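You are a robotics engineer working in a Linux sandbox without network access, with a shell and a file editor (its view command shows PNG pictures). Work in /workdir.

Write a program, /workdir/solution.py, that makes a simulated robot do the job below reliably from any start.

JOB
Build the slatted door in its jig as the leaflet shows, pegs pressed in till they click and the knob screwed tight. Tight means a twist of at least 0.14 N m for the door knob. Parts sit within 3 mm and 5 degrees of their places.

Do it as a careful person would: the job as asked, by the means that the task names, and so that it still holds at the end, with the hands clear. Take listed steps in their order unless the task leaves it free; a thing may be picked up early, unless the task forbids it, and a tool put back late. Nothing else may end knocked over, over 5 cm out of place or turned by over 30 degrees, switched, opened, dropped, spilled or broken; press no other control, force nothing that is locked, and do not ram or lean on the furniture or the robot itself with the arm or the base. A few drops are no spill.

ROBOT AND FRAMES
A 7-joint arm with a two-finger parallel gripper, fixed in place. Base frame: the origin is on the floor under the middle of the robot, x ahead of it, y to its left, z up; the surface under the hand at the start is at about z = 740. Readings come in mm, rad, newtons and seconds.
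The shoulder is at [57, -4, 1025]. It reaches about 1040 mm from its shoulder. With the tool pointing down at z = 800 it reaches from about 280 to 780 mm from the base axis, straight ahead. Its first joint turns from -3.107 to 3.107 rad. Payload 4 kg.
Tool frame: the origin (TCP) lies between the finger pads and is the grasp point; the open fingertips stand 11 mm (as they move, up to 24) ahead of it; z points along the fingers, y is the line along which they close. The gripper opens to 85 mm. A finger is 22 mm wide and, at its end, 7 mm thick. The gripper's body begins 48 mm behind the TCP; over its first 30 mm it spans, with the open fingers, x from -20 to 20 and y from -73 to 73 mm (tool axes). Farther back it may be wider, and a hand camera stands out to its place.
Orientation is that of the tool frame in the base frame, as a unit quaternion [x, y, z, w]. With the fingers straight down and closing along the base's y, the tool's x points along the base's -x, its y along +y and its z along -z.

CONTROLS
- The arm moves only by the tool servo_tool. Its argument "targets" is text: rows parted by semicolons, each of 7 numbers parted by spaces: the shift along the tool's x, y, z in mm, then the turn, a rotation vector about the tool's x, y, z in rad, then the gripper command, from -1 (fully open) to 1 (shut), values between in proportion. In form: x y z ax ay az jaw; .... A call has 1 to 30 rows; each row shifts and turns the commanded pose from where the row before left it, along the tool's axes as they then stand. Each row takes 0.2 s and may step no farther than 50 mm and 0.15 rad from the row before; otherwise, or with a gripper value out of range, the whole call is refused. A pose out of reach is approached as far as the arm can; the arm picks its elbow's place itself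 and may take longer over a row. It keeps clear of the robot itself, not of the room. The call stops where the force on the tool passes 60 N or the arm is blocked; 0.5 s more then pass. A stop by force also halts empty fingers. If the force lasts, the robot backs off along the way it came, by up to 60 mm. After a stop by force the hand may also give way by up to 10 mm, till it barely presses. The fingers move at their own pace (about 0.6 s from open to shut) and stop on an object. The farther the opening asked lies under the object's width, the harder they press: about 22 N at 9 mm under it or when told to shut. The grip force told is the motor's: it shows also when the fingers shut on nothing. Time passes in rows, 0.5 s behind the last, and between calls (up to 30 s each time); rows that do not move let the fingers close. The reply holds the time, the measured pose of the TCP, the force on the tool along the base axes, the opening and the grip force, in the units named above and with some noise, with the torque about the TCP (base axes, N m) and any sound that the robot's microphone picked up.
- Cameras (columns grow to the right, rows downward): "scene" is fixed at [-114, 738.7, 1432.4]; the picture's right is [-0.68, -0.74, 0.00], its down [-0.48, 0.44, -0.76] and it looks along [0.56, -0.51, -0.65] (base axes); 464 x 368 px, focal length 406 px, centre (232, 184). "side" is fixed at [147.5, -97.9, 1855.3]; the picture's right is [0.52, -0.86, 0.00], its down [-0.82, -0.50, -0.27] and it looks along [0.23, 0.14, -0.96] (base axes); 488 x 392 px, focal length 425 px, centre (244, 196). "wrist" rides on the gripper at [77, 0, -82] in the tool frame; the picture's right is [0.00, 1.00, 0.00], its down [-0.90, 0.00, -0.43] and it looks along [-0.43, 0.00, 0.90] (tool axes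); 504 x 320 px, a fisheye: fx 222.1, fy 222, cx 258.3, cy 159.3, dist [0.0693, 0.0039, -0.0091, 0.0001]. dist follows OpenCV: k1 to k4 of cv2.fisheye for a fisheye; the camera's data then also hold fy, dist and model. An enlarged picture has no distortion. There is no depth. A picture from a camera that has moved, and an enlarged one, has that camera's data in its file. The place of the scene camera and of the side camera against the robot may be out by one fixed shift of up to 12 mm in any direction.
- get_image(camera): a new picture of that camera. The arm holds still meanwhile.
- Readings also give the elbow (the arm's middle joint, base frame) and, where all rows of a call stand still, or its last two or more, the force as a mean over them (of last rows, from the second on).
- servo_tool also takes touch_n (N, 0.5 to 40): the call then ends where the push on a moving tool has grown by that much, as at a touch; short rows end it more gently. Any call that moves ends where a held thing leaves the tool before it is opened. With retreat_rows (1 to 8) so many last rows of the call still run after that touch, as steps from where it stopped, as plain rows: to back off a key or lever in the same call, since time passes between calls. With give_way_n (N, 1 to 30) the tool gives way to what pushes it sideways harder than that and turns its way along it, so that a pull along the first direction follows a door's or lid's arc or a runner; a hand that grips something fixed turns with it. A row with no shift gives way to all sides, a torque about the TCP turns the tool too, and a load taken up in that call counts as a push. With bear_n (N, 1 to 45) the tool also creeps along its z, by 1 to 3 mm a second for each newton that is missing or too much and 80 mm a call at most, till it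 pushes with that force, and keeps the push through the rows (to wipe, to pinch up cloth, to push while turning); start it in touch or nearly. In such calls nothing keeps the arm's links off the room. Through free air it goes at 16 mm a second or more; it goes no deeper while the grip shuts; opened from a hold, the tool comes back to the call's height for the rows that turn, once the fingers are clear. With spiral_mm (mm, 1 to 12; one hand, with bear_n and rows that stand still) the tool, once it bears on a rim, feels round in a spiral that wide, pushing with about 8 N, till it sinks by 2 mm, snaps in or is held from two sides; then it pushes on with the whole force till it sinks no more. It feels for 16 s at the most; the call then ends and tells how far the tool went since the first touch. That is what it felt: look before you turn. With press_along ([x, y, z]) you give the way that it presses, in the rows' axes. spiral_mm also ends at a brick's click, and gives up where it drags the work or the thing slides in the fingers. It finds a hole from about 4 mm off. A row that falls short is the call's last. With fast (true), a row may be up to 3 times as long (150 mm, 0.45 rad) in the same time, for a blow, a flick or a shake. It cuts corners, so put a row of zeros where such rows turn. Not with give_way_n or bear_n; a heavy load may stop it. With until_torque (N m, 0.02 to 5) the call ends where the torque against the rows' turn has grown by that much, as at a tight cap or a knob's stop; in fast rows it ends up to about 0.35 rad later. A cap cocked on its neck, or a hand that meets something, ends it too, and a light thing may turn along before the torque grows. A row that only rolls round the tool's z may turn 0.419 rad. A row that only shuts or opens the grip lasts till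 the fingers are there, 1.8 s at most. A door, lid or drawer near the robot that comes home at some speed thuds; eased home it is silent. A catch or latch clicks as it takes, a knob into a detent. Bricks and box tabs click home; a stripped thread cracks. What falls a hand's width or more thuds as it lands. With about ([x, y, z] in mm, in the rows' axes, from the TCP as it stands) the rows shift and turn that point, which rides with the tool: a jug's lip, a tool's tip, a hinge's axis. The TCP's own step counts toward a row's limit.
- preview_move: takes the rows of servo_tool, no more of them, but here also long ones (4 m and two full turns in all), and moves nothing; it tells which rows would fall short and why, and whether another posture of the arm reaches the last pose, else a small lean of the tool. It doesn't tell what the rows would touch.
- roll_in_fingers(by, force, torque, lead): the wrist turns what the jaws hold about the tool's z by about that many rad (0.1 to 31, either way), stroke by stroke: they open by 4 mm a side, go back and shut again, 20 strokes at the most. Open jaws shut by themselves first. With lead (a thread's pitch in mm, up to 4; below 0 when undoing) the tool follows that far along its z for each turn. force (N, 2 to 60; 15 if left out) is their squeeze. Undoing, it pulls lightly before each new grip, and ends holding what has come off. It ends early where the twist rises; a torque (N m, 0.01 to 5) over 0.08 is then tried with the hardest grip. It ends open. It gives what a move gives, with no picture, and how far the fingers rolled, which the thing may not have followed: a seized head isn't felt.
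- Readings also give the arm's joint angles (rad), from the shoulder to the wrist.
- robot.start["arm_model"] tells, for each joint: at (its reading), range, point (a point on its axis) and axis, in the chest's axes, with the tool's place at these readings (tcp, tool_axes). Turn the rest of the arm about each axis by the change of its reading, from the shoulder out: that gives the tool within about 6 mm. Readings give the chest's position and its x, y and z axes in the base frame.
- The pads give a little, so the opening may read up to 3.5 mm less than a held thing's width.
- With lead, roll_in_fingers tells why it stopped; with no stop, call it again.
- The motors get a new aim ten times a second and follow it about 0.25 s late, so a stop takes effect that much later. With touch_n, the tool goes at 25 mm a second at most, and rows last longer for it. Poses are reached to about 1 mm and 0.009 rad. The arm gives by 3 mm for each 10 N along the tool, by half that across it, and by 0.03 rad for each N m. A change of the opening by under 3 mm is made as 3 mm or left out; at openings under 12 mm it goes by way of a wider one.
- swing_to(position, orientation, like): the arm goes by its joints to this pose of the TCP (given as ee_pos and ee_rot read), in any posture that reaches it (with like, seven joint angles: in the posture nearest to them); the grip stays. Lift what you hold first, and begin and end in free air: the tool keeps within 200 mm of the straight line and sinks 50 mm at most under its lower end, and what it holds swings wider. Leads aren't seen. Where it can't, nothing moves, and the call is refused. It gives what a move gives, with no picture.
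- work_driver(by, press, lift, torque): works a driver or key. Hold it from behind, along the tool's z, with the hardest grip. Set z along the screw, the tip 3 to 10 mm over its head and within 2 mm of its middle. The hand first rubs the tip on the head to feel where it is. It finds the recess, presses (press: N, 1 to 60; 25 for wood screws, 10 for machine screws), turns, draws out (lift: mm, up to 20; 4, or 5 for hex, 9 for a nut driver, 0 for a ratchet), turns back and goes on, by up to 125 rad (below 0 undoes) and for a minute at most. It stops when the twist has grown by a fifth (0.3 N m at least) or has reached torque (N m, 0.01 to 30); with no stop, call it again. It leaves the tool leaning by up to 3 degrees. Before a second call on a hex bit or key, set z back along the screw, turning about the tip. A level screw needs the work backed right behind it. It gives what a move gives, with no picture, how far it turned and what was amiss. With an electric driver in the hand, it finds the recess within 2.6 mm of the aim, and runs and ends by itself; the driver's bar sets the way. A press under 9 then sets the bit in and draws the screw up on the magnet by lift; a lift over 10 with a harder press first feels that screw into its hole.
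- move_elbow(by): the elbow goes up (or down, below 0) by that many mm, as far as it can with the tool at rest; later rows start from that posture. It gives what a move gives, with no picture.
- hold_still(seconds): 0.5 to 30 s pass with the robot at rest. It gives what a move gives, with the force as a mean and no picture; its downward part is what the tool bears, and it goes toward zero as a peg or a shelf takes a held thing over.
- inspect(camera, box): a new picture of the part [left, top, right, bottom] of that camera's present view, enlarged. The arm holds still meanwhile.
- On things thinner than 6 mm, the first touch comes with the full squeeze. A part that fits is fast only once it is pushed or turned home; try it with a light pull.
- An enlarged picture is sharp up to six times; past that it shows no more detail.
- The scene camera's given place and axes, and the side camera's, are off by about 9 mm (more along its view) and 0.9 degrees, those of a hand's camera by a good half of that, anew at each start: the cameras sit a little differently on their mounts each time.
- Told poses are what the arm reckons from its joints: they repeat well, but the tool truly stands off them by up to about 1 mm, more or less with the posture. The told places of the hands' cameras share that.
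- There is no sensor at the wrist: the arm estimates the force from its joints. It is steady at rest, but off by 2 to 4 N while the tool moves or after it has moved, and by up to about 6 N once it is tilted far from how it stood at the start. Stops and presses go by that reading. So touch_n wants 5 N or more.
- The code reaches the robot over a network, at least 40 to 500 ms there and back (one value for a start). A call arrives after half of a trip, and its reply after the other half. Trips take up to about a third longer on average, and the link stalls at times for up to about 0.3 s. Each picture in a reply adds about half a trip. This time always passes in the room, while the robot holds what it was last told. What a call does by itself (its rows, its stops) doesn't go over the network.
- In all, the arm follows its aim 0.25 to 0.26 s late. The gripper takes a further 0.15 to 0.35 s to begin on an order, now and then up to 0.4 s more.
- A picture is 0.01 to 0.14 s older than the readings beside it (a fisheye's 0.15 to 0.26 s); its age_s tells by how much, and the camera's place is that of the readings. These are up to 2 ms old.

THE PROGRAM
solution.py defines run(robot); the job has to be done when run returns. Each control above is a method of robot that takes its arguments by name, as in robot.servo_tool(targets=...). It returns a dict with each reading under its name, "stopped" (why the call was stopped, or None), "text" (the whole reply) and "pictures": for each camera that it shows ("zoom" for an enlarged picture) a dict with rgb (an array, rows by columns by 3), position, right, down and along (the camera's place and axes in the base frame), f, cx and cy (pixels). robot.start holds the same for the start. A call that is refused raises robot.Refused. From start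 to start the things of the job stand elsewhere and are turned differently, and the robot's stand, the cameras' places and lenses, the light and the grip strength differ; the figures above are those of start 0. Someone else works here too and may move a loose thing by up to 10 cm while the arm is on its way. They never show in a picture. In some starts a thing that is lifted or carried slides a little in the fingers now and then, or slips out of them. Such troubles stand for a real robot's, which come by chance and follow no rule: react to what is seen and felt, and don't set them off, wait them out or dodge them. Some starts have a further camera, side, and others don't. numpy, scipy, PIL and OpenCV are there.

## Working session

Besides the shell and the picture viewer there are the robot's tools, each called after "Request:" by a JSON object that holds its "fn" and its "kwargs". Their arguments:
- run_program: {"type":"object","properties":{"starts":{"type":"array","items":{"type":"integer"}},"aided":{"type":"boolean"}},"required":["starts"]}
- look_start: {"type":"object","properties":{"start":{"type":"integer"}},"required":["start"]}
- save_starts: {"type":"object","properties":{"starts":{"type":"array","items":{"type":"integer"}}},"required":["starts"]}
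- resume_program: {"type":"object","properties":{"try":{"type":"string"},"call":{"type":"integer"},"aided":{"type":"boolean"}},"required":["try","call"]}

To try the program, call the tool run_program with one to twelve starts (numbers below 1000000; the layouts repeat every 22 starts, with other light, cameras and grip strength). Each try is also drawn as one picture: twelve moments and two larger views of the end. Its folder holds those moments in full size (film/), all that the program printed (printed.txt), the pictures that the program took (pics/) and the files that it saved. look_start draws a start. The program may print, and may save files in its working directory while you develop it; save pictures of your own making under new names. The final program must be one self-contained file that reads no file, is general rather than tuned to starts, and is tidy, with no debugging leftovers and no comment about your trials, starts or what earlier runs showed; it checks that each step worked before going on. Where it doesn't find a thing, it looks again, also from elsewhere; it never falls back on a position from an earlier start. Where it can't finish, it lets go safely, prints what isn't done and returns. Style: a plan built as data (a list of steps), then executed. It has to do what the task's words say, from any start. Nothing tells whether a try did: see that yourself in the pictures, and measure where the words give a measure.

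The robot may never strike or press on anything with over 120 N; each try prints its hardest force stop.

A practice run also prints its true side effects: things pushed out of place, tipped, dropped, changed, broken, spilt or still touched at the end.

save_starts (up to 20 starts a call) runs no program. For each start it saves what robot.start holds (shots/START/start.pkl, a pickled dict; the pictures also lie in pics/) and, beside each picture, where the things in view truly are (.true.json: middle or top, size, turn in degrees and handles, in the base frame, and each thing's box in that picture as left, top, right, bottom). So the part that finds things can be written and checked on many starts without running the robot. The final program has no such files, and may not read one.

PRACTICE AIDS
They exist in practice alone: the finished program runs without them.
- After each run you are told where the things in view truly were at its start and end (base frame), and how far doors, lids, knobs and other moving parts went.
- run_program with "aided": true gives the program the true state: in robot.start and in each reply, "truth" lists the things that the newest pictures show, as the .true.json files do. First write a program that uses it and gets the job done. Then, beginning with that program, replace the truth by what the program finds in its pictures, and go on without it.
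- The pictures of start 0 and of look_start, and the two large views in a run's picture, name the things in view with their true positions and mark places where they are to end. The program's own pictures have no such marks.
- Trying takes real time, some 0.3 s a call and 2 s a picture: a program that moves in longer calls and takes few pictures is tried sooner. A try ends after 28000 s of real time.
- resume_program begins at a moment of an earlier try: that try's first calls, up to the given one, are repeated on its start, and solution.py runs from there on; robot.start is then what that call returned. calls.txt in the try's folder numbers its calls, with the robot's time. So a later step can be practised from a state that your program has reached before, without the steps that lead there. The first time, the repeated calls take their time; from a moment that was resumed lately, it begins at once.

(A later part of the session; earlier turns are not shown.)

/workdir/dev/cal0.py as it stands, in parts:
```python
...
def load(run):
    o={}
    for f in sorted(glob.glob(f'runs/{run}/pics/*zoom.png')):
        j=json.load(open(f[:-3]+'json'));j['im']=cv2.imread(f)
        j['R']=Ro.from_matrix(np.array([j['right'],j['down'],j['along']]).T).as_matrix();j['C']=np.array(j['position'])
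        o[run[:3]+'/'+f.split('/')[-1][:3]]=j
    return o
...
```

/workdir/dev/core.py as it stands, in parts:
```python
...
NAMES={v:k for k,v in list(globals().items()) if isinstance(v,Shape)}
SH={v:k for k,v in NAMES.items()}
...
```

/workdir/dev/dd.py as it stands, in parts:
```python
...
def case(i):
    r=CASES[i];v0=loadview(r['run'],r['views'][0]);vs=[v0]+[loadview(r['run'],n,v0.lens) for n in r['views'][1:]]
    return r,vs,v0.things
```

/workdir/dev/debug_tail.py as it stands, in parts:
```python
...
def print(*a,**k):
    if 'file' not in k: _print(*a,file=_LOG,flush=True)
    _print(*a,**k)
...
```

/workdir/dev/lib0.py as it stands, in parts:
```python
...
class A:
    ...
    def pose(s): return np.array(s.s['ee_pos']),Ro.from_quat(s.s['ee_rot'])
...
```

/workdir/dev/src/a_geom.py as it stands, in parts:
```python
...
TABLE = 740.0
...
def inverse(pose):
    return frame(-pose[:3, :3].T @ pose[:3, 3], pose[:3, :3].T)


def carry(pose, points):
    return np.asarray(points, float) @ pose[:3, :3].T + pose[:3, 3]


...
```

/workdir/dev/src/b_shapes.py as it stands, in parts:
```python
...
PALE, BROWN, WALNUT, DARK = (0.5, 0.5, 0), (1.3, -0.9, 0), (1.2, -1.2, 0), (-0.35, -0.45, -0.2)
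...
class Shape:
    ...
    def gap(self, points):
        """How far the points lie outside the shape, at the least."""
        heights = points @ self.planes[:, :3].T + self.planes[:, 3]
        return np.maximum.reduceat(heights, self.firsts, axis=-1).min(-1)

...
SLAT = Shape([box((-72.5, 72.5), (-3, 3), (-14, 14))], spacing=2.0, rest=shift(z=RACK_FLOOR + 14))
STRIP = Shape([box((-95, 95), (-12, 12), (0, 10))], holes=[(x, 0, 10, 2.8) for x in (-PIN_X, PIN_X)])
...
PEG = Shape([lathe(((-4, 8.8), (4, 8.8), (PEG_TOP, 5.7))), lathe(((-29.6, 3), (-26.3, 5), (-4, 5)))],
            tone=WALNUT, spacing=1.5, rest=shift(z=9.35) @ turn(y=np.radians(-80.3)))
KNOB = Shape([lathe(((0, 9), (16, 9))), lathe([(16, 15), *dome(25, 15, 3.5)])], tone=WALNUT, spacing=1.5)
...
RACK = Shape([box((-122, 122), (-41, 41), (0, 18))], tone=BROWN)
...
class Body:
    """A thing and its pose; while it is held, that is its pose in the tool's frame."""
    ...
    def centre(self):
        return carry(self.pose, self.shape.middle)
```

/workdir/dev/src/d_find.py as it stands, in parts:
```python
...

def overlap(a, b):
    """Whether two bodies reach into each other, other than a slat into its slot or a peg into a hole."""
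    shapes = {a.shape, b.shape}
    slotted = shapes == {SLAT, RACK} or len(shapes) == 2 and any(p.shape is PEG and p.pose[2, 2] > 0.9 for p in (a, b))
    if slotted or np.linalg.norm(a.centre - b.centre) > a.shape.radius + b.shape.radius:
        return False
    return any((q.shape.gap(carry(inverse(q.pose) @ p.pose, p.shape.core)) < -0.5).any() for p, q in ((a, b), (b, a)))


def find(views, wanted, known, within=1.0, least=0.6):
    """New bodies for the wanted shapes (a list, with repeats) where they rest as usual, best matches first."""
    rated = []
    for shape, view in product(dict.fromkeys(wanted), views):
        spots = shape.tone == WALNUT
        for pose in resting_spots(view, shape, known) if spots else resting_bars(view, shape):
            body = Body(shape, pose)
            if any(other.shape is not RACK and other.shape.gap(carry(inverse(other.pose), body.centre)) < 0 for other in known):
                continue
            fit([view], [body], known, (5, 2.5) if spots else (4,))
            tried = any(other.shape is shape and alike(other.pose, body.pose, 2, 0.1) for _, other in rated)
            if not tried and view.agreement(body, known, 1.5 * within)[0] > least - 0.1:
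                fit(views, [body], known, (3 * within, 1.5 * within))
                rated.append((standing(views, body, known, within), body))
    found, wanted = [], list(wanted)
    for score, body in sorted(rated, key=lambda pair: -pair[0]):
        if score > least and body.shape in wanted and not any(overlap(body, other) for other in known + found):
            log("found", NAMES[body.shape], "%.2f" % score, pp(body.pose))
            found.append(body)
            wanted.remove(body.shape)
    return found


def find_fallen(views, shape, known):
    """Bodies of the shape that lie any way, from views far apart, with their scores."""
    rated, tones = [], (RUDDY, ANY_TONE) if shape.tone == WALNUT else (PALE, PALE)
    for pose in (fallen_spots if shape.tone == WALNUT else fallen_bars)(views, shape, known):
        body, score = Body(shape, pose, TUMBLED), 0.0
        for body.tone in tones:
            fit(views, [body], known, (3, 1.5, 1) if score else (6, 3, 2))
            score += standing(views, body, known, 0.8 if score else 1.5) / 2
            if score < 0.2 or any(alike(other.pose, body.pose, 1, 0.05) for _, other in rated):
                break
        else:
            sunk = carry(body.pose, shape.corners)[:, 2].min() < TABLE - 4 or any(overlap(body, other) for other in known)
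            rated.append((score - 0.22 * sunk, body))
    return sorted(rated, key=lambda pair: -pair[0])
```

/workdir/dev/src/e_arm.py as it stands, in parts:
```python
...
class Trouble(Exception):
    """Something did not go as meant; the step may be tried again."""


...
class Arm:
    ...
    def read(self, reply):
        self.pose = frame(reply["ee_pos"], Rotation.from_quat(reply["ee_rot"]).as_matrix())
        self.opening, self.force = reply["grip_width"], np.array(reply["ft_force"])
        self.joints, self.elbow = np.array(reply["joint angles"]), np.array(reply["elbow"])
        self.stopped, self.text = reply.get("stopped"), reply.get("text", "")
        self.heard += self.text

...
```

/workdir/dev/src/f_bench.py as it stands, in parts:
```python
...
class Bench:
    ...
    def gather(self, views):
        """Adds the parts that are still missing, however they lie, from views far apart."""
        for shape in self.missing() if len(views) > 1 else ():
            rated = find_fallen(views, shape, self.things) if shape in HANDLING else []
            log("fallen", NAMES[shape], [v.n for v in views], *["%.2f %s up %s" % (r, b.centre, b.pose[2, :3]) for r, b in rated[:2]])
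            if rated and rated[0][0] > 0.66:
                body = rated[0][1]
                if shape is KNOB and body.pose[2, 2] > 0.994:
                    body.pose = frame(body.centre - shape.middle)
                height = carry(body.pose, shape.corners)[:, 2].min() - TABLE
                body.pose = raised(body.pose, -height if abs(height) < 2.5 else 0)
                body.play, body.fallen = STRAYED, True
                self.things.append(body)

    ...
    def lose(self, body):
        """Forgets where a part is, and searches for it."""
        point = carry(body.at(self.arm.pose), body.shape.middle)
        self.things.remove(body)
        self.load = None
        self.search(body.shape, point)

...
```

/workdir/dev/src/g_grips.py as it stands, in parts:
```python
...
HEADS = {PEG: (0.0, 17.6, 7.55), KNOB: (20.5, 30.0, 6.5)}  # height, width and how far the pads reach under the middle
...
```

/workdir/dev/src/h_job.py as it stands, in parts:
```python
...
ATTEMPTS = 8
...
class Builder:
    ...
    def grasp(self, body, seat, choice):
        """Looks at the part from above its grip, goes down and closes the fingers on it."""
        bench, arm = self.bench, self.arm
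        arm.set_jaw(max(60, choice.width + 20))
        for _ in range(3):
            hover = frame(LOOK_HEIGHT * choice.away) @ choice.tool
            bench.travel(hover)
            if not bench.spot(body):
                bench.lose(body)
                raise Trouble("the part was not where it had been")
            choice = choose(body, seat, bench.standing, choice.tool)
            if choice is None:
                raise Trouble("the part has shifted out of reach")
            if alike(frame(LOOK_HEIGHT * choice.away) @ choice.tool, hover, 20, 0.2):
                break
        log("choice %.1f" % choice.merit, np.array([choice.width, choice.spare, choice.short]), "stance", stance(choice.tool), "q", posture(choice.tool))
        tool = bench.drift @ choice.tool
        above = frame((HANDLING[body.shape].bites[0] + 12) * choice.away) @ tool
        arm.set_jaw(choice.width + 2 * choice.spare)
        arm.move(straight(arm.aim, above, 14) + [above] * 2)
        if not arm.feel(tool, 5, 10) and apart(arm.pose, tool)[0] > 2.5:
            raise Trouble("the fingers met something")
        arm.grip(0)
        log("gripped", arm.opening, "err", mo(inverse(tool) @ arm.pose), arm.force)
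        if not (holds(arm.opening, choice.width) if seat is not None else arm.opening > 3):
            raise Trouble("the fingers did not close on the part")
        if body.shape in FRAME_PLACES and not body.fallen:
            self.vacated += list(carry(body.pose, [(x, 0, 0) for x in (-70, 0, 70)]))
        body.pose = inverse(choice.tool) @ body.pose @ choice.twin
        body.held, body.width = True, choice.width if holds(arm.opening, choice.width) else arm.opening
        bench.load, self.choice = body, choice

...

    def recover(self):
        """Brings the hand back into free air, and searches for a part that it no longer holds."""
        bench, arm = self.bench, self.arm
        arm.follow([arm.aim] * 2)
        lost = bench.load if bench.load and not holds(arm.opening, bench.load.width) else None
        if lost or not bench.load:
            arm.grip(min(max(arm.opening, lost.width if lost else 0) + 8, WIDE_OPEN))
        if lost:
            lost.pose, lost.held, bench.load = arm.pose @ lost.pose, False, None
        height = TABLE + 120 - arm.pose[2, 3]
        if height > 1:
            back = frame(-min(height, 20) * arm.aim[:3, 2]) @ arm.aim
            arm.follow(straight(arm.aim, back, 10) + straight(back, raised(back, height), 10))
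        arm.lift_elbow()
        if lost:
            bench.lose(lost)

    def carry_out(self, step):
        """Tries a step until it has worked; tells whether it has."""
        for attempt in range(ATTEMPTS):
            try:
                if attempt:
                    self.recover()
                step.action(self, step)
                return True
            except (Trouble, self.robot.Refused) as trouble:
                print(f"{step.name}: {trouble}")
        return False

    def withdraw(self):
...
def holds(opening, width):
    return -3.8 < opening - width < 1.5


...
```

```bash
cd /workdir; cat dev/debug_tail.py; echo ------; cat dev/t_run.py; echo ------; cat dev/t_drop.py; echo -----; cat dev/q10.py; echo ----; cat dev/dd.py; echo ----; cat dev/core.py; echo ---; cat dev/p1.py
```

```text
# ======== development only ========
import pickle as _pk, time as _tm, sys as _sys, re as _re
np.set_printoptions(precision=2, suppress=True, linewidth=220)
_T0=_tm.time()
NAMES={v:k for k,v in list(globals().items()) if isinstance(v,Shape)}
def pp(T): return '%.2f %.2f %.2f t %.1f %.1f y %.2f'%(*T[:3,3],T[2,0]*1e3,T[2,1]*1e3,np.degrees(heading(T)))
def mo(T): m=to_motion(T);return '[%.1f %.1f %.1f | %.0f %.0f %.0f]'%(*m[:3],*m[3:]*1e3)
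_NP=[0]
def _things(bench): return [(NAMES[t.shape],t.pose,t.held,t.built,t.tone,t.play) for t in bench.things]
_pic=Bench.picture
def _picture(self,region=NEAR_BOX):
    v=_pic(self,region);v.n=_NP[0];_NP[0]+=1
    _pk.dump(dict(rgb=v.rgb.astype(np.uint8),f=v.focal,c=v.centre,tool=v.told,mount=self.lens.mount,opening=self.load.width if self.load else self.arm.opening,
        things=_things(self)),open('view%03d.pkl'%v.n,'wb'))
    return v
Bench.picture=_picture
_rd=Arm.read
_LOG=open('log.txt','w')
def log(*a): print('  ',*a,file=_LOG,flush=True)
_print=print
def print(*a,**k):
    if 'file' not in k: _print(*a,file=_LOG,flush=True)
    _print(*a,**k)
def _read(self,reply):
    _rd(self,reply);self.t=reply.get('t')
    rest=[l for l in self.text.split('\n') if not _re.match('(t|ee_pos|ee_rot|ft_force|moment|grip_width|gripper_force|joint angles|elbow|chest position|chest axes):|joints allow|mean force',l)]
    if rest: log('[%s]'%self.t,reply['ee_pos'],self.opening,' | '.join(rest).replace('the force on the tool changed by as much as was asked; the commanded pose now lies on the row\'s line, as far along as the tool got','TOUCH')[:600])
Arm.read=_read
class _Count:
    def __init__(s,r): s._r=r;s.start=r.start;s.Refused=r.Refused;s.n=0
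    def __getattr__(s,k):
        f=getattr(s._r,k)
        def g(**kw):
            s.n+=1;return f(**kw)
        return g
def _save(b,name):
    _pk.dump(dict(mount=b.bench.lens.mount,told=b.bench.told_mount,fish={k:v for k,v in b.bench.fisheye.items()},jaw=b.arm.jaw,aim=b.arm.aim,things=_things(b.bench),vacated=b.vacated,room=b.bench.room),open(name,'wb'))
def _restore(robot,path):
    d=_pk.load(open(path,'rb'));b=Builder.__new__(Builder);b.robot=robot;b.arm=Arm(robot);b.arm.jaw=d['jaw'];b.arm.aim=d['aim'];b.vacated=d['vacated']
    n=Bench.__new__(Bench);n.robot=robot;n.arm=b.arm;n.load=None;n.fisheye=d['fish'];n.told_mount=d['told'];n.lens=Lens(d['mount']);n.drift=np.eye(4);n.room=d['room'];b.choice=None;n.things=[]
    for nm,pose,held,built,tone,play in d['things']:
        t=Body(globals()[nm],pose,play,held);t.built=built;t.tone=ANY_TONE if tone==ANY_TONE else tone;n.things.append(t)
    b.bench=n;return b
_TN={'KNOB_STILE':'knob stile','HINGE_STILE':'hinge stile','NARROW_RAIL':'narrow','WIDE_RAIL':'wide','SLAT':'slat','STRIP':'strip','PEG':'peg','KNOB':'door knob'}
def _truth(robot,bench,body,tag):
    tr=getattr(robot,'truth',None)
    if not tr or NAMES[body.shape] not in _TN: return
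    pose=bench.arm.pose@body.pose if body.held else body.pose
    c=carry(pose,body.shape.middle)
    cand=[t for t in tr if _TN[NAMES[body.shape]] in t['name'] and 'centre' in t]
    if not cand: return log('TRUTH',tag,'unseen',[t['name'] for t in tr][:0]);
    t=min(cand,key=lambda t:np.linalg.norm(c-t['centre']))
    d=np.array(t['centre'])-c
    log('TRUTH',tag,NAMES[body.shape],'d',(d@bench.arm.pose[:3,:3] if body.held else d).round(1),'yaw',t.get('yaw'),'%.0f'%np.degrees(heading(pose)),'tilt',t.get('tilt'),'%.0f'%np.degrees(np.arccos(pose[2,2].clip(-1,1))))
def _getattr(s,k):
    if k=='truth': return s.__dict__.get('_t')
    f=getattr(s._r,k)
    def g(**kw):
        s.n+=1;r=f(**kw)
        if k=='inspect': s._t=r.get('truth')
        return r
    return g
_Count.__getattr__=_getattr
_gl=Bench.gauge_load
def _gauge_load(self,view):
    _truth(self.robot,self,self.load,'before');p=self.load.pose;_gl(self,view)
    if not alike(p,self.load.pose,1.5,.02): _truth(self.robot,self,self.load,'after')
Bench.gauge_load=_gauge_load
_mf=Builder.misfit
def _misfit(self,step,body):
    r=_mf(self,step,body);_truth(self.robot,self.bench,body,'placed');return r
Builder.misfit=_misfit
------
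_co=Builder.carry_out
def _carry_out(self,step):
    i=PLAN.index(step) if False else [s.name for s in PLAN].index(step.name)
    if i: _save(self,'state%02d.pkl'%i)
    log('STEP',i,step.name,'call',self.robot.n,'t',self.arm.t,'real %.0f'%(_tm.time()-_T0))
    return _co(self,step)
Builder.carry_out=_carry_out
_run=run
def run(robot):
    _run(_Count(robot));log('END real %.0f'%(_tm.time()-_T0))
------
def _drop(b,robot,step,rng,recs):
    bench,arm=b.bench,b.arm
    b.fetch(step);body=bench.load;how=HANDLING[step.shape]
    goal=b.seat(step)@lead(body.shape,*how.way[0])@inverse(body.pose)
    path=plan_way(arm.aim,goal,body.width,bench.standing,body)
    u=rng.random();f=rng.uniform(0,.2) if u<.2 else rng.uniform(.2,.7) if u<.45 else rng.uniform(.65,1.0)
    if step.shape is KNOB: f=min(f,.8)
    k=max(1,int(f*len(path))-1)
    if k>1: arm.follow(path[:k-1])
    arm.set_jaw(min(85,body.width+30));arm.follow((path+[path[-1]]*3)[k-1:k+2])
    drop=arm.pose@body.pose;bench.things.remove(body);bench.load=None
    arm.follow([arm.aim]*4);arm.set_jaw(85);arm.line(raised(arm.aim,max(0,TABLE+150-arm.pose[2,3])),14)
    p=np.r_[carry(drop,body.shape.middle)[:2],TABLE+25];views=[];tr=[]
    for pose in viewpoints(p,bench.lens.mount,bench.standing):
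        bench.travel(pose);views.append(bench.close_up(p,320).n);tr.append(robot.truth)
    recs.append(dict(shape=NAMES[body.shape],drop=drop,f=f,views=views,truth=tr));_pk.dump(recs,open('drops.pkl','wb'));log('DROP',NAMES[body.shape],f,p,views)
def run(robot):
    cv2.setNumThreads(1)
    seed=int(robot.start['pictures']['scene']['rgb'][::7,::7].astype(int).sum());rng=np.random.default_rng(seed)
    robot=_Count(robot);b=Builder(robot);b.bench.survey();log('survey',len(b.bench.things),pp(b.bench.jig.pose))
    kind=rng.choice(3,p=[.3,.3,.4]);recs=[];print('kind',kind,len(b.bench.things))
    P=PLAN
    todo=[[(0,1),(1,0),(2,0),(4,0),(3,0),(6,0),(18,0)],
          [(0,1),(1,1),(2,1),(3,1),(4,0),(5,0),(7,0),(8,1),(9,0),(12,0),(14,0),(18,0)],
          [(0,1),(1,1),(2,1),(3,1),(8,1),(9,1),(10,1),(11,1),(12,0),(13,0),(14,0),(16,0),(17,0),(18,0)]][kind]
    for i,build in todo:
        step=P[i]
        if kind==0 and step.base is not JIG: step=step._replace(base=JIG,place=FRAME_PLACES.get(step.base,np.eye(4))@step.place)
        log('STEP',i,build,'call',robot.n)
        try:
            if build: step.action(b,step)
            else: _drop(b,robot,step,rng,recs)
        except Exception as e:
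            print(step.name,repr(e)[:80])
            try:
                b.arm.follow([b.arm.aim]*2)
                if b.bench.load: b.bench.things.remove(b.bench.load);b.bench.load=None
                b.arm.grip(min(85,b.arm.opening+8));b.arm.line(raised(b.arm.aim,max(0,TABLE+150-b.arm.pose[2,3])),14)
            except Exception as e: print(repr(e)[:80]);break
    print('END',len(recs),'real %.0f'%(_tm.time()-_T0))
-----
exec(open('/workdir/dev/dd.py').read())
F={**pickle.load(open('/workdir/dev/fall0.pkl','rb')),**pickle.load(open('/workdir/dev/fall1.pkl','rb'))}
for i in (4,47):
    r,vs,known=case(i);sh=SH[r['shape']];b=Body(sh,F[i][1]);t=time.time()
    room=ConvexHull(np.vstack([carry(k.pose,k.shape.corners)[:,:2] for k in loadview(r['run'],8).things])).equations
    c=choose(b,None,known+[b]);e=shove_for(b,known+[b],room);print(i,c and c.merit,e and (e[0][:3,3],e[1][:3,3]),time.time()-t)
for p in ((420,300,765),(380,-100,765),(560,120,765),(400,-250,765),(350,0,765),(700,-300,765),(700,300,765),(680,0,765)):
    print(p,[posture(x)[[1,4,5,6]] for x in viewpoints(np.array(p,float),vs[0].lens.mount,known)])
for i in (0,4,7,12,13,16,21,22,28,35,39,46):
    r,vs,known=case(i);sh=SH[r['shape']];k=known+[Body(SH[n],p) for n,p in F[i][2]]+[Body(sh,F[i][1])]
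    print(i,r['shape'],['%s %.2f'%(NAMES[s],max([x for x,_ in find_fallen(vs,s,k)],default=0)) for s in (SLAT,STRIP,PEG,KNOB)],flush=True)
----
exec(open('/workdir/dev/core.py').read())
CASES=[]
for d in sorted(glob.glob('/workdir/runs/018_start*/drops.pkl'),key=lambda s:int(s.split('start')[1].split('/')[0])):
    for r in pickle.load(open(d,'rb')): r['run']=d.split('/')[-2];CASES.append(r)
def case(i):
    r=CASES[i];v0=loadview(r['run'],r['views'][0]);vs=[v0]+[loadview(r['run'],n,v0.lens) for n in r['views'][1:]]
    return r,vs,v0.things
----
import glob,pickle,json,sys,time
for _f in sorted(glob.glob('/workdir/dev/src/[a-z]_*.py')): exec(compile(open(_f).read(),_f,'exec'))
sys.path.insert(0,'/workdir/dev')
from mont import mont
np.set_printoptions(precision=2,suppress=True,linewidth=200)
CR=Rotation.from_matrix(np.array([[0,1,0],[-.903,0,-.4297],[-.4297,0,.903]]).T).as_matrix()
MOUNT0=frame((77,0,-82),CR)
def oldviews(run,lens):
    o=[]
    for p in pickle.load(open(f'/workdir/runs/{run}/pics.pkl','rb')):
        if 'dist' in p: continue
        R=Rotation.from_matrix(np.array([p['right'],p['down'],p['along']]).T).as_matrix()@CR.T
        o.append(View(p,frame(p['T'][:3,3],R),Body(hand_shape(p['grip']),np.eye(4),(1e-3,)*3+(1e-5,)*3,True),lens))
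    return o
def draw(view,bodies,others=(),s=2,reach=None):
    im=cv2.resize(view.rgb[:,:,::-1].astype(np.uint8),None,fx=s,fy=s,interpolation=cv2.INTER_CUBIC)
    for b in bodies:
        sm=view.visible(b,[*bodies,*others])
        if not len(sm.points): continue
        px=(view.pixels(carry(b.at(view.tool),sm.points))+.5)*s-.5
        off,cl=view.match(b,sm,reach or 1.2);sc=view.edges(b.at(view.tool),sm)[3]
        for p,o,c,k in zip(px,off,cl,sc):
            col=(255,255,0) if c>.25 and abs(o)<max(.4,.8/k) else (0,255,255) if c>.25 else (255,0,255)
            cv2.circle(im,tuple(int(x) for x in np.round(p*16)),12,col,-1,cv2.LINE_AA,4)
    return im
def show(ims,n,name='m'): cv2.imwrite(f'/workdir/v/{name}.png',mont(ims,n))
def pp(T): m=to_motion(T);return '%.2f %.2f %.2f | tilt %.1f %.1f mrad yaw %.2f'%(*m[:3],T[2,0]*1e3,T[2,1]*1e3,np.degrees(heading(T)))
NAMES={v:k for k,v in list(globals().items()) if isinstance(v,Shape)}
SH={v:k for k,v in NAMES.items()}
def loadview(run,n,lens=None):
    d=pickle.load(open(f'/workdir/runs/{run}/view{n:03d}.pkl','rb'))
    v=View(dict(rgb=d['rgb'],f=d['f'],cx=d['c'][0]+.5,cy=d['c'][1]+.5),d['tool'],Body(hand_shape(round(d['opening'],1)),np.eye(4),FIXED,True),lens or Lens(d['mount']))
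    v.things=[];v.n=n
    for nm,pose,held,built,tone,play in d['things']:
        b=Body(SH[nm],pose,play,held);b.built=built;b.tone=ANY_TONE if tone in (None,ANY_TONE) else tone;v.things.append(b)
    return v
def mo(T): return to_motion(T)*[1,1,1,1e3,1e3,1e3]
cv2.setNumThreads(1)

def log(*a): print('  ',*a)
LOOSE=Body(PEG,None).play
---
import sys;sys.path.insert(0,'/workdir/dev')
from core import *
ims=[]
for a in sys.argv[1:]:
    r,n=a.split(':')
    for k in n.split(','):
        v=loadview(r,int(k));im=v.rgb[:,:,::-1].astype(np.uint8).copy();im=cv2.resize(im,(480,int(480*im.shape[0]/im.shape[1])),interpolation=cv2.INTER_AREA)
        cv2.putText(im,r[:3]+' '+k,(4,16),0,.5,(0,255,255),1);ims.append(im)
show(ims,3)
```

View /workdir/start0/pics/000_scene.png

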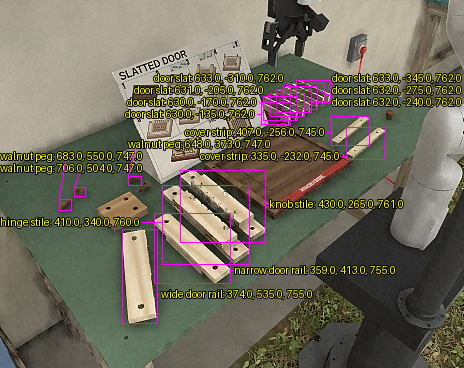

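```bash
cd /workdir; cat > dev/q11.py <<'E'
exec(open('/workdir/dev/dd.py').read())
F={**pickle.load(open('/workdir/dev/fall0.pkl','rb')),**pickle.load(open('/workdir/dev/fall1.pkl','rb'))}
part=int(sys.argv[1])
for i in (0,4,7,12,13,16,21,22,28,39,46,2,9,18,25,31,42,48)[part::2]:
    r,vs,known=case(i);sh=SH[r['shape']];k=known+[Body(SH[n],p) for n,p in F[i][2]]+[Body(sh,F[i][1])]
    out=[]
    for s in (SLAT,STRIP,PEG,KNOB):
        for x,b in find_fallen(vs,s,k)[:1]:
            if x>0.5: out.append('%s %.2f z%.0f %s'%(NAMES[s],x,b.centre[2],[(NAMES[o.shape],round(float(o.shape.gap(carry(inverse(o.pose),b.centre))),1)) for o in k if overlap(b,o)]))
    print(i,r['shape'],out,flush=True)
E
(python3 dev/q11.py 0 > /tmp/a0 & python3 dev/q11.py 1 > /tmp/a1; wait); cat /tmp/a0 /tmp/a1; cat dev/q3.py
```

```text
0 PEG ["SLAT 0.54 z745 [('JIG', -4.8)]", "STRIP 0.64 z755 [('JIG', 3.2), ('NARROW_RAIL', -3.4), ('KNOB_STILE', 65.4), ('HINGE_STILE', 65.8)]", "PEG 0.67 z790 [('PEG', -5.0)]"]
7 HINGE_STILE ["SLAT 0.66 z739 [('LEAFLET', 1.9)]", "STRIP 0.52 z742 [('HINGE_STILE', -2.0)]", "PEG 0.77 z748 [('PEG', -4.4)]"]
13 SLAT ["SLAT 0.69 z769 [('SLAT', -2.9), ('FRAME', 17.3)]", 'STRIP 0.63 z767 []']
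21 PEG ["SLAT 0.65 z777 [('WIDE_RAIL', 21.0), ('KNOB_STILE', -4.9)]", "STRIP 0.78 z745 [('STRIP', -4.8)]", "PEG 0.57 z764 [('PEG', -4.9)]"]
28 SLAT ["SLAT 0.68 z763 [('JIG', 0.8), ('FRAME', 4.4)]", "STRIP 0.68 z766 [('SLAT', -1.0), ('FRAME', 17.6)]"]
46 PEG ["SLAT 0.63 z746 [('JIG', -5.2)]", "STRIP 0.72 z745 [('STRIP', -4.7)]", "KNOB 0.51 z746 [('JIG', -5.9)]"]
9 PEG ["STRIP 0.58 z769 [('NARROW_RAIL', -1.3)]", "PEG 0.68 z750 [('PEG', -2.4)]"]
25 PEG ['SLAT 0.62 z793 []', 'STRIP 0.61 z769 []', "PEG 0.74 z748 [('PEG', -4.9)]", "KNOB 0.51 z753 [('JIG', -0.7), ('KNOB_STILE', 6.8)]"]
42 PEG ["STRIP 0.66 z774 [('NARROW_RAIL', -7.4)]", "PEG 0.72 z748 [('PEG', -5.0)]"]
4 SLAT ["SLAT 0.78 z743 [('SLAT', -3.0)]", "STRIP 0.77 z746 [('STRIP', -3.8)]", "PEG 0.68 z794 [('PEG', -3.5)]"]
12 KNOB ["SLAT 0.74 z761 [('SLAT', -2.2)]", "STRIP 0.76 z745 [('STRIP', -4.9)]", "KNOB 0.68 z755 [('KNOB', -1.7)]"]
16 STRIP ["SLAT 0.73 z769 [('SLAT', -2.8), ('FRAME', 58.4)]", "STRIP 0.52 z769 [('JIG', 7.3), ('FRAME', -0.5)]"]
22 SLAT ['SLAT 0.58 z808 []', "STRIP 0.77 z744 [('STRIP', -4.5)]", "PEG 0.54 z764 [('PEG', 2.1)]"]
39 NARROW_RAIL ["SLAT 0.54 z788 [('NARROW_RAIL', -2.8)]", "STRIP 0.61 z786 [('NARROW_RAIL', -0.2)]", "PEG 0.74 z748 [('PEG', -4.8)]"]
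2 PEG ["SLAT 0.64 z759 [('STRIP', 9.7)]", "STRIP 0.78 z745 [('STRIP', -5.0)]", "PEG 0.69 z793 [('PEG', -4.9)]", "KNOB 0.57 z749 [('JIG', -2.9)]"]
18 KNOB ['SLAT 0.64 z759 []', "STRIP 0.58 z749 [('JIG', -3.1)]", "KNOB 0.78 z755 [('KNOB', -1.8)]"]
31 STRIP ['SLAT 0.56 z809 []', 'STRIP 0.59 z754 []']
48 SLAT ["SLAT 0.59 z752 [('SLAT', -2.8)]", "STRIP 0.59 z775 [('FRAME', -6.8)]", 'PEG 0.66 z764 []']
exec(open('/workdir/dev/dd.py').read())
TN={'KNOB_STILE':'knob stile','HINGE_STILE':'hinge stile','NARROW_RAIL':'narrow','WIDE_RAIL':'wide','SLAT':'slat','STRIP':'strip','PEG':'peg','KNOB':'door knob'}
runs=sorted({c['run'] for c in CASES})[int(sys.argv[1])::2]
out={}
for run in runs:
    extra=[]
    for i,c in enumerate(CASES):
        if c["run"]!=run or len(sys.argv)>2 and c["shape"] not in sys.argv[2:]: continue
        r,vs,known=case(i);t=time.time();sh=SH[r['shape']]
        rated=find_fallen(vs,sh,known+extra)
        s='%2d %-11s %4.1fs'%(i,r['shape'],time.time()-t)
        if rated:
            sc,b=rated[0];tr=[x for tt in r['truth'] for x in tt if TN[r['shape']] in x['name'] and 'centre' in x]
            d=min([np.linalg.norm(b.centre-x['centre']) for x in tr],default=-1)
            rival=next((x for x,o in rated if np.linalg.norm(o.centre-b.centre)>6 or abs(o.pose[:3,2]@b.pose[:3,2])<.9),0)
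            s+=' %.2f rival %.2f truth %.1f moved %.0f z %.1f up %s'%(sc,rival,d,np.linalg.norm((b.centre-carry(r['drop'],sh.middle))[:2]),b.centre[2]-740,b.pose[2,:3])
            out[i]=(sc,b.pose,[(NAMES[e.shape],e.pose) for e in extra])
            if sc>.55: extra=extra+[b]
        print(s,flush=True)
pickle.dump(out,open('/workdir/dev/fall%s.pkl'%sys.argv[1],'wb'))
```

```bash
cd /workdir; cat > dev/q12.py <<'E'
exec(open('/workdir/dev/dd.py').read())
F={**pickle.load(open('/workdir/dev/fall0.pkl','rb')),**pickle.load(open('/workdir/dev/fall1.pkl','rb'))}
for i in sorted(F):
    r,vs,known=case(i);sh=SH[r['shape']];k=known+[Body(SH[n],p) for n,p in F[i][2]];b=Body(sh,F[i][1])
    o=[(NAMES[o.shape],round(float(o.shape.gap(carry(inverse(o.pose),b.centre))),1)) for o in k if overlap(b,o)]
    if o or F[i][0]<.88: print(i,r['shape'],'%.2f'%F[i][0],b.centre,o)
E
python3 dev/q12.py
```

```text
14 SLAT 0.88 [ 499.1  -235.04  786.74] []
21 PEG 0.79 [454.72 -11.04 763.97] []
23 SLAT 0.66 [467.41 -60.86 780.29] [('PEG', 45.1)]
26 PEG 0.84 [668.86 166.56 792.05] []
33 KNOB 0.20 [436.05  56.05 771.47] [('SLAT', 13.0), ('SLAT', 1.2)]
35 SLAT 0.86 [ 509.9  -133.18  770.05] []
46 PEG 0.71 [448.11  -1.68 763.63] []
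48 SLAT 0.78 [511.31 -39.5  781.43] [('PEG', 56.3)]
```

```bash
cd /workdir; python3 - <<'E'
import re
p='dev/src/d_find.py';s=open(p).read()
old=s[s.index('def overlap(a, b):'):s.index('def find(views')]
new='''def buried(a, b):
    """The share of one body that lies inside another; a slat in the rack's slot or a peg in a hole counts for none."""
    shapes = {a.shape, b.shape}
    slotted = shapes == {SLAT, RACK} or any(p.shape is PEG and p.pose[2, 2] > 0.9 and q.shape.tone != WALNUT
                                            for p, q in ((a, b), (b, a)))
    if slotted or np.linalg.norm(a.centre - b.centre) > a.shape.radius + b.shape.radius:
        return 0.0
    return (b.shape.gap(carry(inverse(b.pose) @ a.pose, a.shape.core)) < -0.5).mean()


def overlap(a, b):
    return buried(a, b) > 0 or buried(b, a) > 0


'''
s=s.replace(old,new)
s=s.replace('''            sunk = carry(body.pose, shape.corners)[:, 2].min() < TABLE - 4 or any(overlap(body, other) for other in known)
            rated.append((score - 0.22 * sunk, body))''','''            sunk = (carry(body.pose, shape.core)[:, 2] < TABLE - 1).mean() + sum(buried(body, other) for other in known)
            rated.append((score - min(0.6, 2 * sunk), body))''')
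open(p,'w').write(s)
E
(python3 dev/q11.py 0 > /tmp/a0 & python3 dev/q11.py 1 > /tmp/a1; wait); cat /tmp/a0 /tmp/a1
```

```text
0 PEG ["STRIP 0.64 z799 [('KNOB_STILE', 16.4)]"]
7 HINGE_STILE []
13 SLAT ['STRIP 0.63 z767 []']
21 PEG ['SLAT 0.64 z761 []', 'STRIP 0.52 z800 []']
28 SLAT ["STRIP 0.64 z747 [('STRIP', -2.4)]"]
46 PEG ['SLAT 0.62 z803 []']
9 PEG []
25 PEG ["SLAT 0.67 z751 [('JIG', -0.9), ('HINGE_STILE', 68.6), ('KNOB_STILE', 62.4)]", 'STRIP 0.61 z769 []']
42 PEG ['STRIP 0.51 z793 []']
4 SLAT ['SLAT 0.61 z755 []']
12 KNOB ['SLAT 0.66 z774 []']
16 STRIP ['SLAT 0.58 z755 []']
22 SLAT ["SLAT 0.74 z747 [('STRIP', -3.2)]"]
39 NARROW_RAIL ["PEG 0.56 z766 [('PEG', 14.0)]"]
2 PEG []
18 KNOB ['SLAT 0.64 z759 []']
31 STRIP ['SLAT 0.56 z809 []', 'STRIP 0.59 z754 []']
48 SLAT ['PEG 0.66 z764 []']
```

```bash
cd /workdir; python3 - <<'E'
p='dev/src/d_find.py';s=open(p).read()
s=s.replace('''            sunk = (carry(body.pose, shape.core)[:, 2] < TABLE - 1).mean() + sum(buried(body, other) for other in known)
''','''            inner = (shape.core + shape.middle) / 2
            sunk = (carry(body.pose, shape.core)[:, 2] < TABLE - 1).mean() + sum(buried(body, inner, other) for other in known)
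''')
s=s.replace('''def buried(a, b):
    """The share of one body that lies inside another; a slat in the rack's slot or a peg in a hole counts for none."""''','''def buried(a, points, b):
    """The share of one body's points that lie inside another, but for a slat in the rack or a peg in a hole."""''')
s=s.replace("@ a.pose, a.shape.core)) < -0.5).mean()","@ a.pose, points)) < -0.5).mean()")
s=s.replace("buried(a, b) > 0 or buried(b, a) > 0","buried(a, a.shape.core, b) > 0 or buried(b, b.shape.core, a) > 0")
open(p,'w').write(s)
p='dev/src/f_bench.py';s=open(p).read()
s=s.replace("if rated and rated[0][0] > 0.66:","if rated and rated[0][0] > (0.68 if shape in HEADS else 0.75):")
open(p,'w').write(s)
E
(python3 dev/q11.py 0 > /tmp/a0 & python3 dev/q11.py 1 > /tmp/a1; wait); cat /tmp/a0 /tmp/a1
```

```text
0 PEG ["SLAT 0.71 z771 [('JIG', 8.9)]", "STRIP 0.65 z799 [('KNOB_STILE', 16.4)]"]
7 HINGE_STILE ["SLAT 0.61 z772 [('NARROW_RAIL', 2.5)]", "STRIP 0.56 z777 [('NARROW_RAIL', 7.0)]"]
13 SLAT ['STRIP 0.63 z767 []', "PEG 0.51 z769 [('JIG', 7.5)]"]
21 PEG ['SLAT 0.64 z761 []', "STRIP 0.68 z757 [('STRIP', 7.1)]"]
28 SLAT ["STRIP 0.65 z757 [('JIG', 0.8), ('SLAT', 4.2), ('FRAME', 43.0)]"]
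46 PEG ["SLAT 0.67 z752 [('STRIP', 2.2)]"]
9 PEG ["SLAT 0.72 z773 [('NARROW_RAIL', 2.8)]", "STRIP 0.71 z775 [('NARROW_RAIL', 4.8)]"]
25 PEG ['SLAT 0.62 z793 []', 'STRIP 0.61 z769 []']
42 PEG ['STRIP 0.51 z793 []']
4 SLAT ["SLAT 0.79 z752 [('SLAT', 6.1)]"]
12 KNOB ['SLAT 0.66 z774 []', "STRIP 0.62 z767 [('SLAT', 5.1), ('RACK', 8.4)]"]
16 STRIP ["SLAT 0.66 z772 [('LEAFLET', 0.2)]"]
22 SLAT ['SLAT 0.58 z808 []', "PEG 0.75 z764 [('PEG', 2.1)]"]
39 NARROW_RAIL ["PEG 0.64 z766 [('PEG', 14.0)]"]
2 PEG ["SLAT 0.86 z759 [('STRIP', 9.7)]"]
18 KNOB ['SLAT 0.64 z759 []']
31 STRIP ['SLAT 0.56 z809 []', 'STRIP 0.59 z754 []']
48 SLAT ['PEG 0.66 z764 []']
```

```bash
cd /workdir; (python3 dev/q3.py 0 > /tmp/a0 & python3 dev/q3.py 1 > /tmp/a1; wait); cat /tmp/a0 /tmp/a1 | awk '{print $1,$2,$3,$4,$6,$8}' | sort -n | paste - - - 
```

```text
0 PEG 5.6s 0.90 0.58 1.0	1 PEG 5.7s 0.99 0.60 109.8	2 PEG 5.8s 0.91 0.62 1.2
3 SLAT 9.3s 0.93 0.86 2.7	4 SLAT 8.9s 1.00 0.19 2.4	5 SLAT 12.9s 0.99 0.40 2.5
6 KNOB 6.0s 0.92 0.72 -1.0	7 HINGE_STILE 13.7s 0.92 0.66 1.3	8 NARROW_RAIL 12.9s 1.00 0.55 1.3
9 PEG 5.4s 0.89 0.42 2.7	10 WIDE_RAIL 15.3s 1.00 0.46 0.9	11 PEG 4.7s 0.96 0.68 2.5
12 KNOB 6.2s 0.89 0.56 -1.0	13 SLAT 7.2s 0.98 0.31 0.5	14 SLAT 7.3s 0.88 0.58 0.9
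15 SLAT 7.4s 0.98 0.39 0.8	16 STRIP 9.9s 0.91 0.76 0.5	17 STRIP 5.1s 0.98 0.77 0.8
18 KNOB 5.7s 1.00 0.84 -1.0	19 PEG 5.2s 0.99 0.60 1.1	20 PEG 4.9s 0.97 0.48 81.9
21 PEG 4.8s 0.79 0.49 0.3	22 SLAT 9.4s 0.92 0.33 1.1	23 SLAT 10.2s 0.88 0.72 1.3
24 SLAT 9.9s 0.95 0.37 1.3	25 PEG 4.9s 0.97 0.53 0.8	26 PEG 5.3s 0.84 0.49 1.6
27 KNOB 5.6s 1.00 0.90 -1.0	28 SLAT 8.5s 0.95 0.73 1.2	29 SLAT 12.4s 0.98 0.39 1.1
30 SLAT 9.3s 0.96 0.58 1.1	31 STRIP 10.7s 0.99 0.88 1.4	32 STRIP 10.6s 0.98 0.75 -1.0
33 KNOB 5.1s -0.02 -0.11 -1.0	34 SLAT 10.7s 0.98 0.70 0.7	35 SLAT 8.9s 0.86 0.29 1.1
36 SLAT 9.0s 0.91 0.62 1.1	37 STRIP 9.0s 0.99 0.88 1.0	38 HINGE_STILE 16.1s 0.94 0.63 0.8
39 NARROW_RAIL 17.4s 0.95 0.54 0.6	40 WIDE_RAIL 15.4s 1.00 0.57 0.6	41 KNOB 5.1s 1.00 0.73 -1.0
42 PEG 5.0s 0.93 0.64 0.3	43 PEG 5.7s 0.99 0.69 89.4	44 PEG 5.4s 0.99 0.69 0.5
45 PEG 5.0s 0.98 0.59 0.4	46 PEG 5.1s 0.70 0.41 261.2	47 SLAT 12.0s 0.99 0.59 1.4
48 SLAT 9.9s 1.00 0.39 0.8	49 SLAT 13.7s 0.98 0.60 1.1	
```

```bash
cd /workdir; python3 - <<'E'
p='dev/src/d_find.py';s=open(p).read()
s=s.replace('''            inner = (shape.core + shape.middle) / 2
            sunk = (carry(body.pose, shape.core)[:, 2] < TABLE - 1).mean() + sum(buried(body, inner, other) for other in known)
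            rated.append((score - min(0.6, 2 * sunk), body))''','''            inner = np.vstack([shape.core, (shape.core + shape.middle) / 2])
            sunk = (carry(body.pose, inner)[:, 2] < TABLE - 1).mean() + sum(buried(body, inner, other) for other in known)
            rated.append((score - min(0.6, 4 * sunk), body))''')
open(p,'w').write(s)
E
(python3 dev/q11.py 0 > /tmp/a0 & python3 dev/q11.py 1 > /tmp/a1; wait); cat /tmp/a0 /tmp/a1
```

```text
0 PEG ["STRIP 0.64 z799 [('KNOB_STILE', 16.4)]"]
7 HINGE_STILE []
13 SLAT ['STRIP 0.63 z767 []']
21 PEG ['SLAT 0.64 z761 []', 'STRIP 0.52 z800 []']
28 SLAT []
46 PEG ['SLAT 0.62 z803 []']
9 PEG []
25 PEG ['SLAT 0.62 z793 []', 'STRIP 0.61 z769 []']
42 PEG ['STRIP 0.51 z793 []']
4 SLAT ['SLAT 0.61 z755 []']
12 KNOB ['SLAT 0.66 z774 []']
16 STRIP ['SLAT 0.58 z755 []']
22 SLAT ['SLAT 0.58 z808 []']
39 NARROW_RAIL ["PEG 0.56 z766 [('PEG', 14.0)]"]
2 PEG []
18 KNOB ['SLAT 0.64 z759 []']
31 STRIP ['SLAT 0.56 z809 []', 'STRIP 0.59 z754 []']
48 SLAT ['PEG 0.66 z764 []']
```

```bash
cd /workdir; python3 - <<'E'
p='dev/src/e_arm.py';s=open(p).read()
s=s.replace('''    """Something did not go as meant; the step may be tried again."""
''','''    """Something did not go as meant; the step may be tried again, after a new look for the part in doubt."""

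    def __init__(self, words, doubted=None):
        super().__init__(words)
        self.doubted = doubted
''')
open(p,'w').write(s)
p='dev/src/h_job.py';s=open(p).read()
s=s.replace('''                bench.lose(body)
                raise Trouble("the part was not where it had been")''','''                raise Trouble("the part was not where it had been", body)''')
s=s.replace('raise Trouble("the fingers met something")','raise Trouble("the fingers met something", body)')
s=s.replace('raise Trouble("the fingers did not close on the part")','raise Trouble("the fingers did not close on the part", body)')
s=s.replace('''            bench.lose(body)
            raise Trouble("the knob did not come tight")''','''            raise Trouble("the knob did not come tight", body)''')
s=s.replace('''    def recover(self):
        """Brings the hand back into free air, and searches for a part that it no longer holds."""''','''    def recover(self, doubted):
        """Brings the hand back into free air, and searches for a part that is in doubt or no longer held."""''')
s=s.replace('''        if lost:
            bench.lose(lost)

''','''        if lost or doubted:
            bench.lose(lost or doubted)

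''')
s=s.replace('''        for attempt in range(ATTEMPTS):
            try:
                if attempt:
                    self.recover()
''','''        doubted = None
        for attempt in range(ATTEMPTS):
            try:
                if attempt:
                    self.recover(doubted)
''')
s=s.replace('''                print(f"{step.name}: {trouble}")
        return False''','''                print(f"{step.name}: {trouble}")
                doubted = getattr(trouble, "doubted", None)
        return False''')
open(p,'w').write(s)
E
dev/build.sh dev/debug_tail.py dev/t_run.py; ls runs | sed 's/_start/ /' | awk '{a[$1]=a[$1]" "$2} END{for(k in a) print k":"a[k]}' | sort
```

```text
1835 solution.py
002: 1
003: 0
004: 0
005: 0
006: 0
007: 0 1
008: 0
009: 1 16 19 6
010: 0 1
011: 0 1
012: 0
013: 0 1 6
014: 0 1 16 6
015: 1
016: 1
017: 1
018: 10 11 12 2 3 4 5 7 8 9
019: 11 5
```

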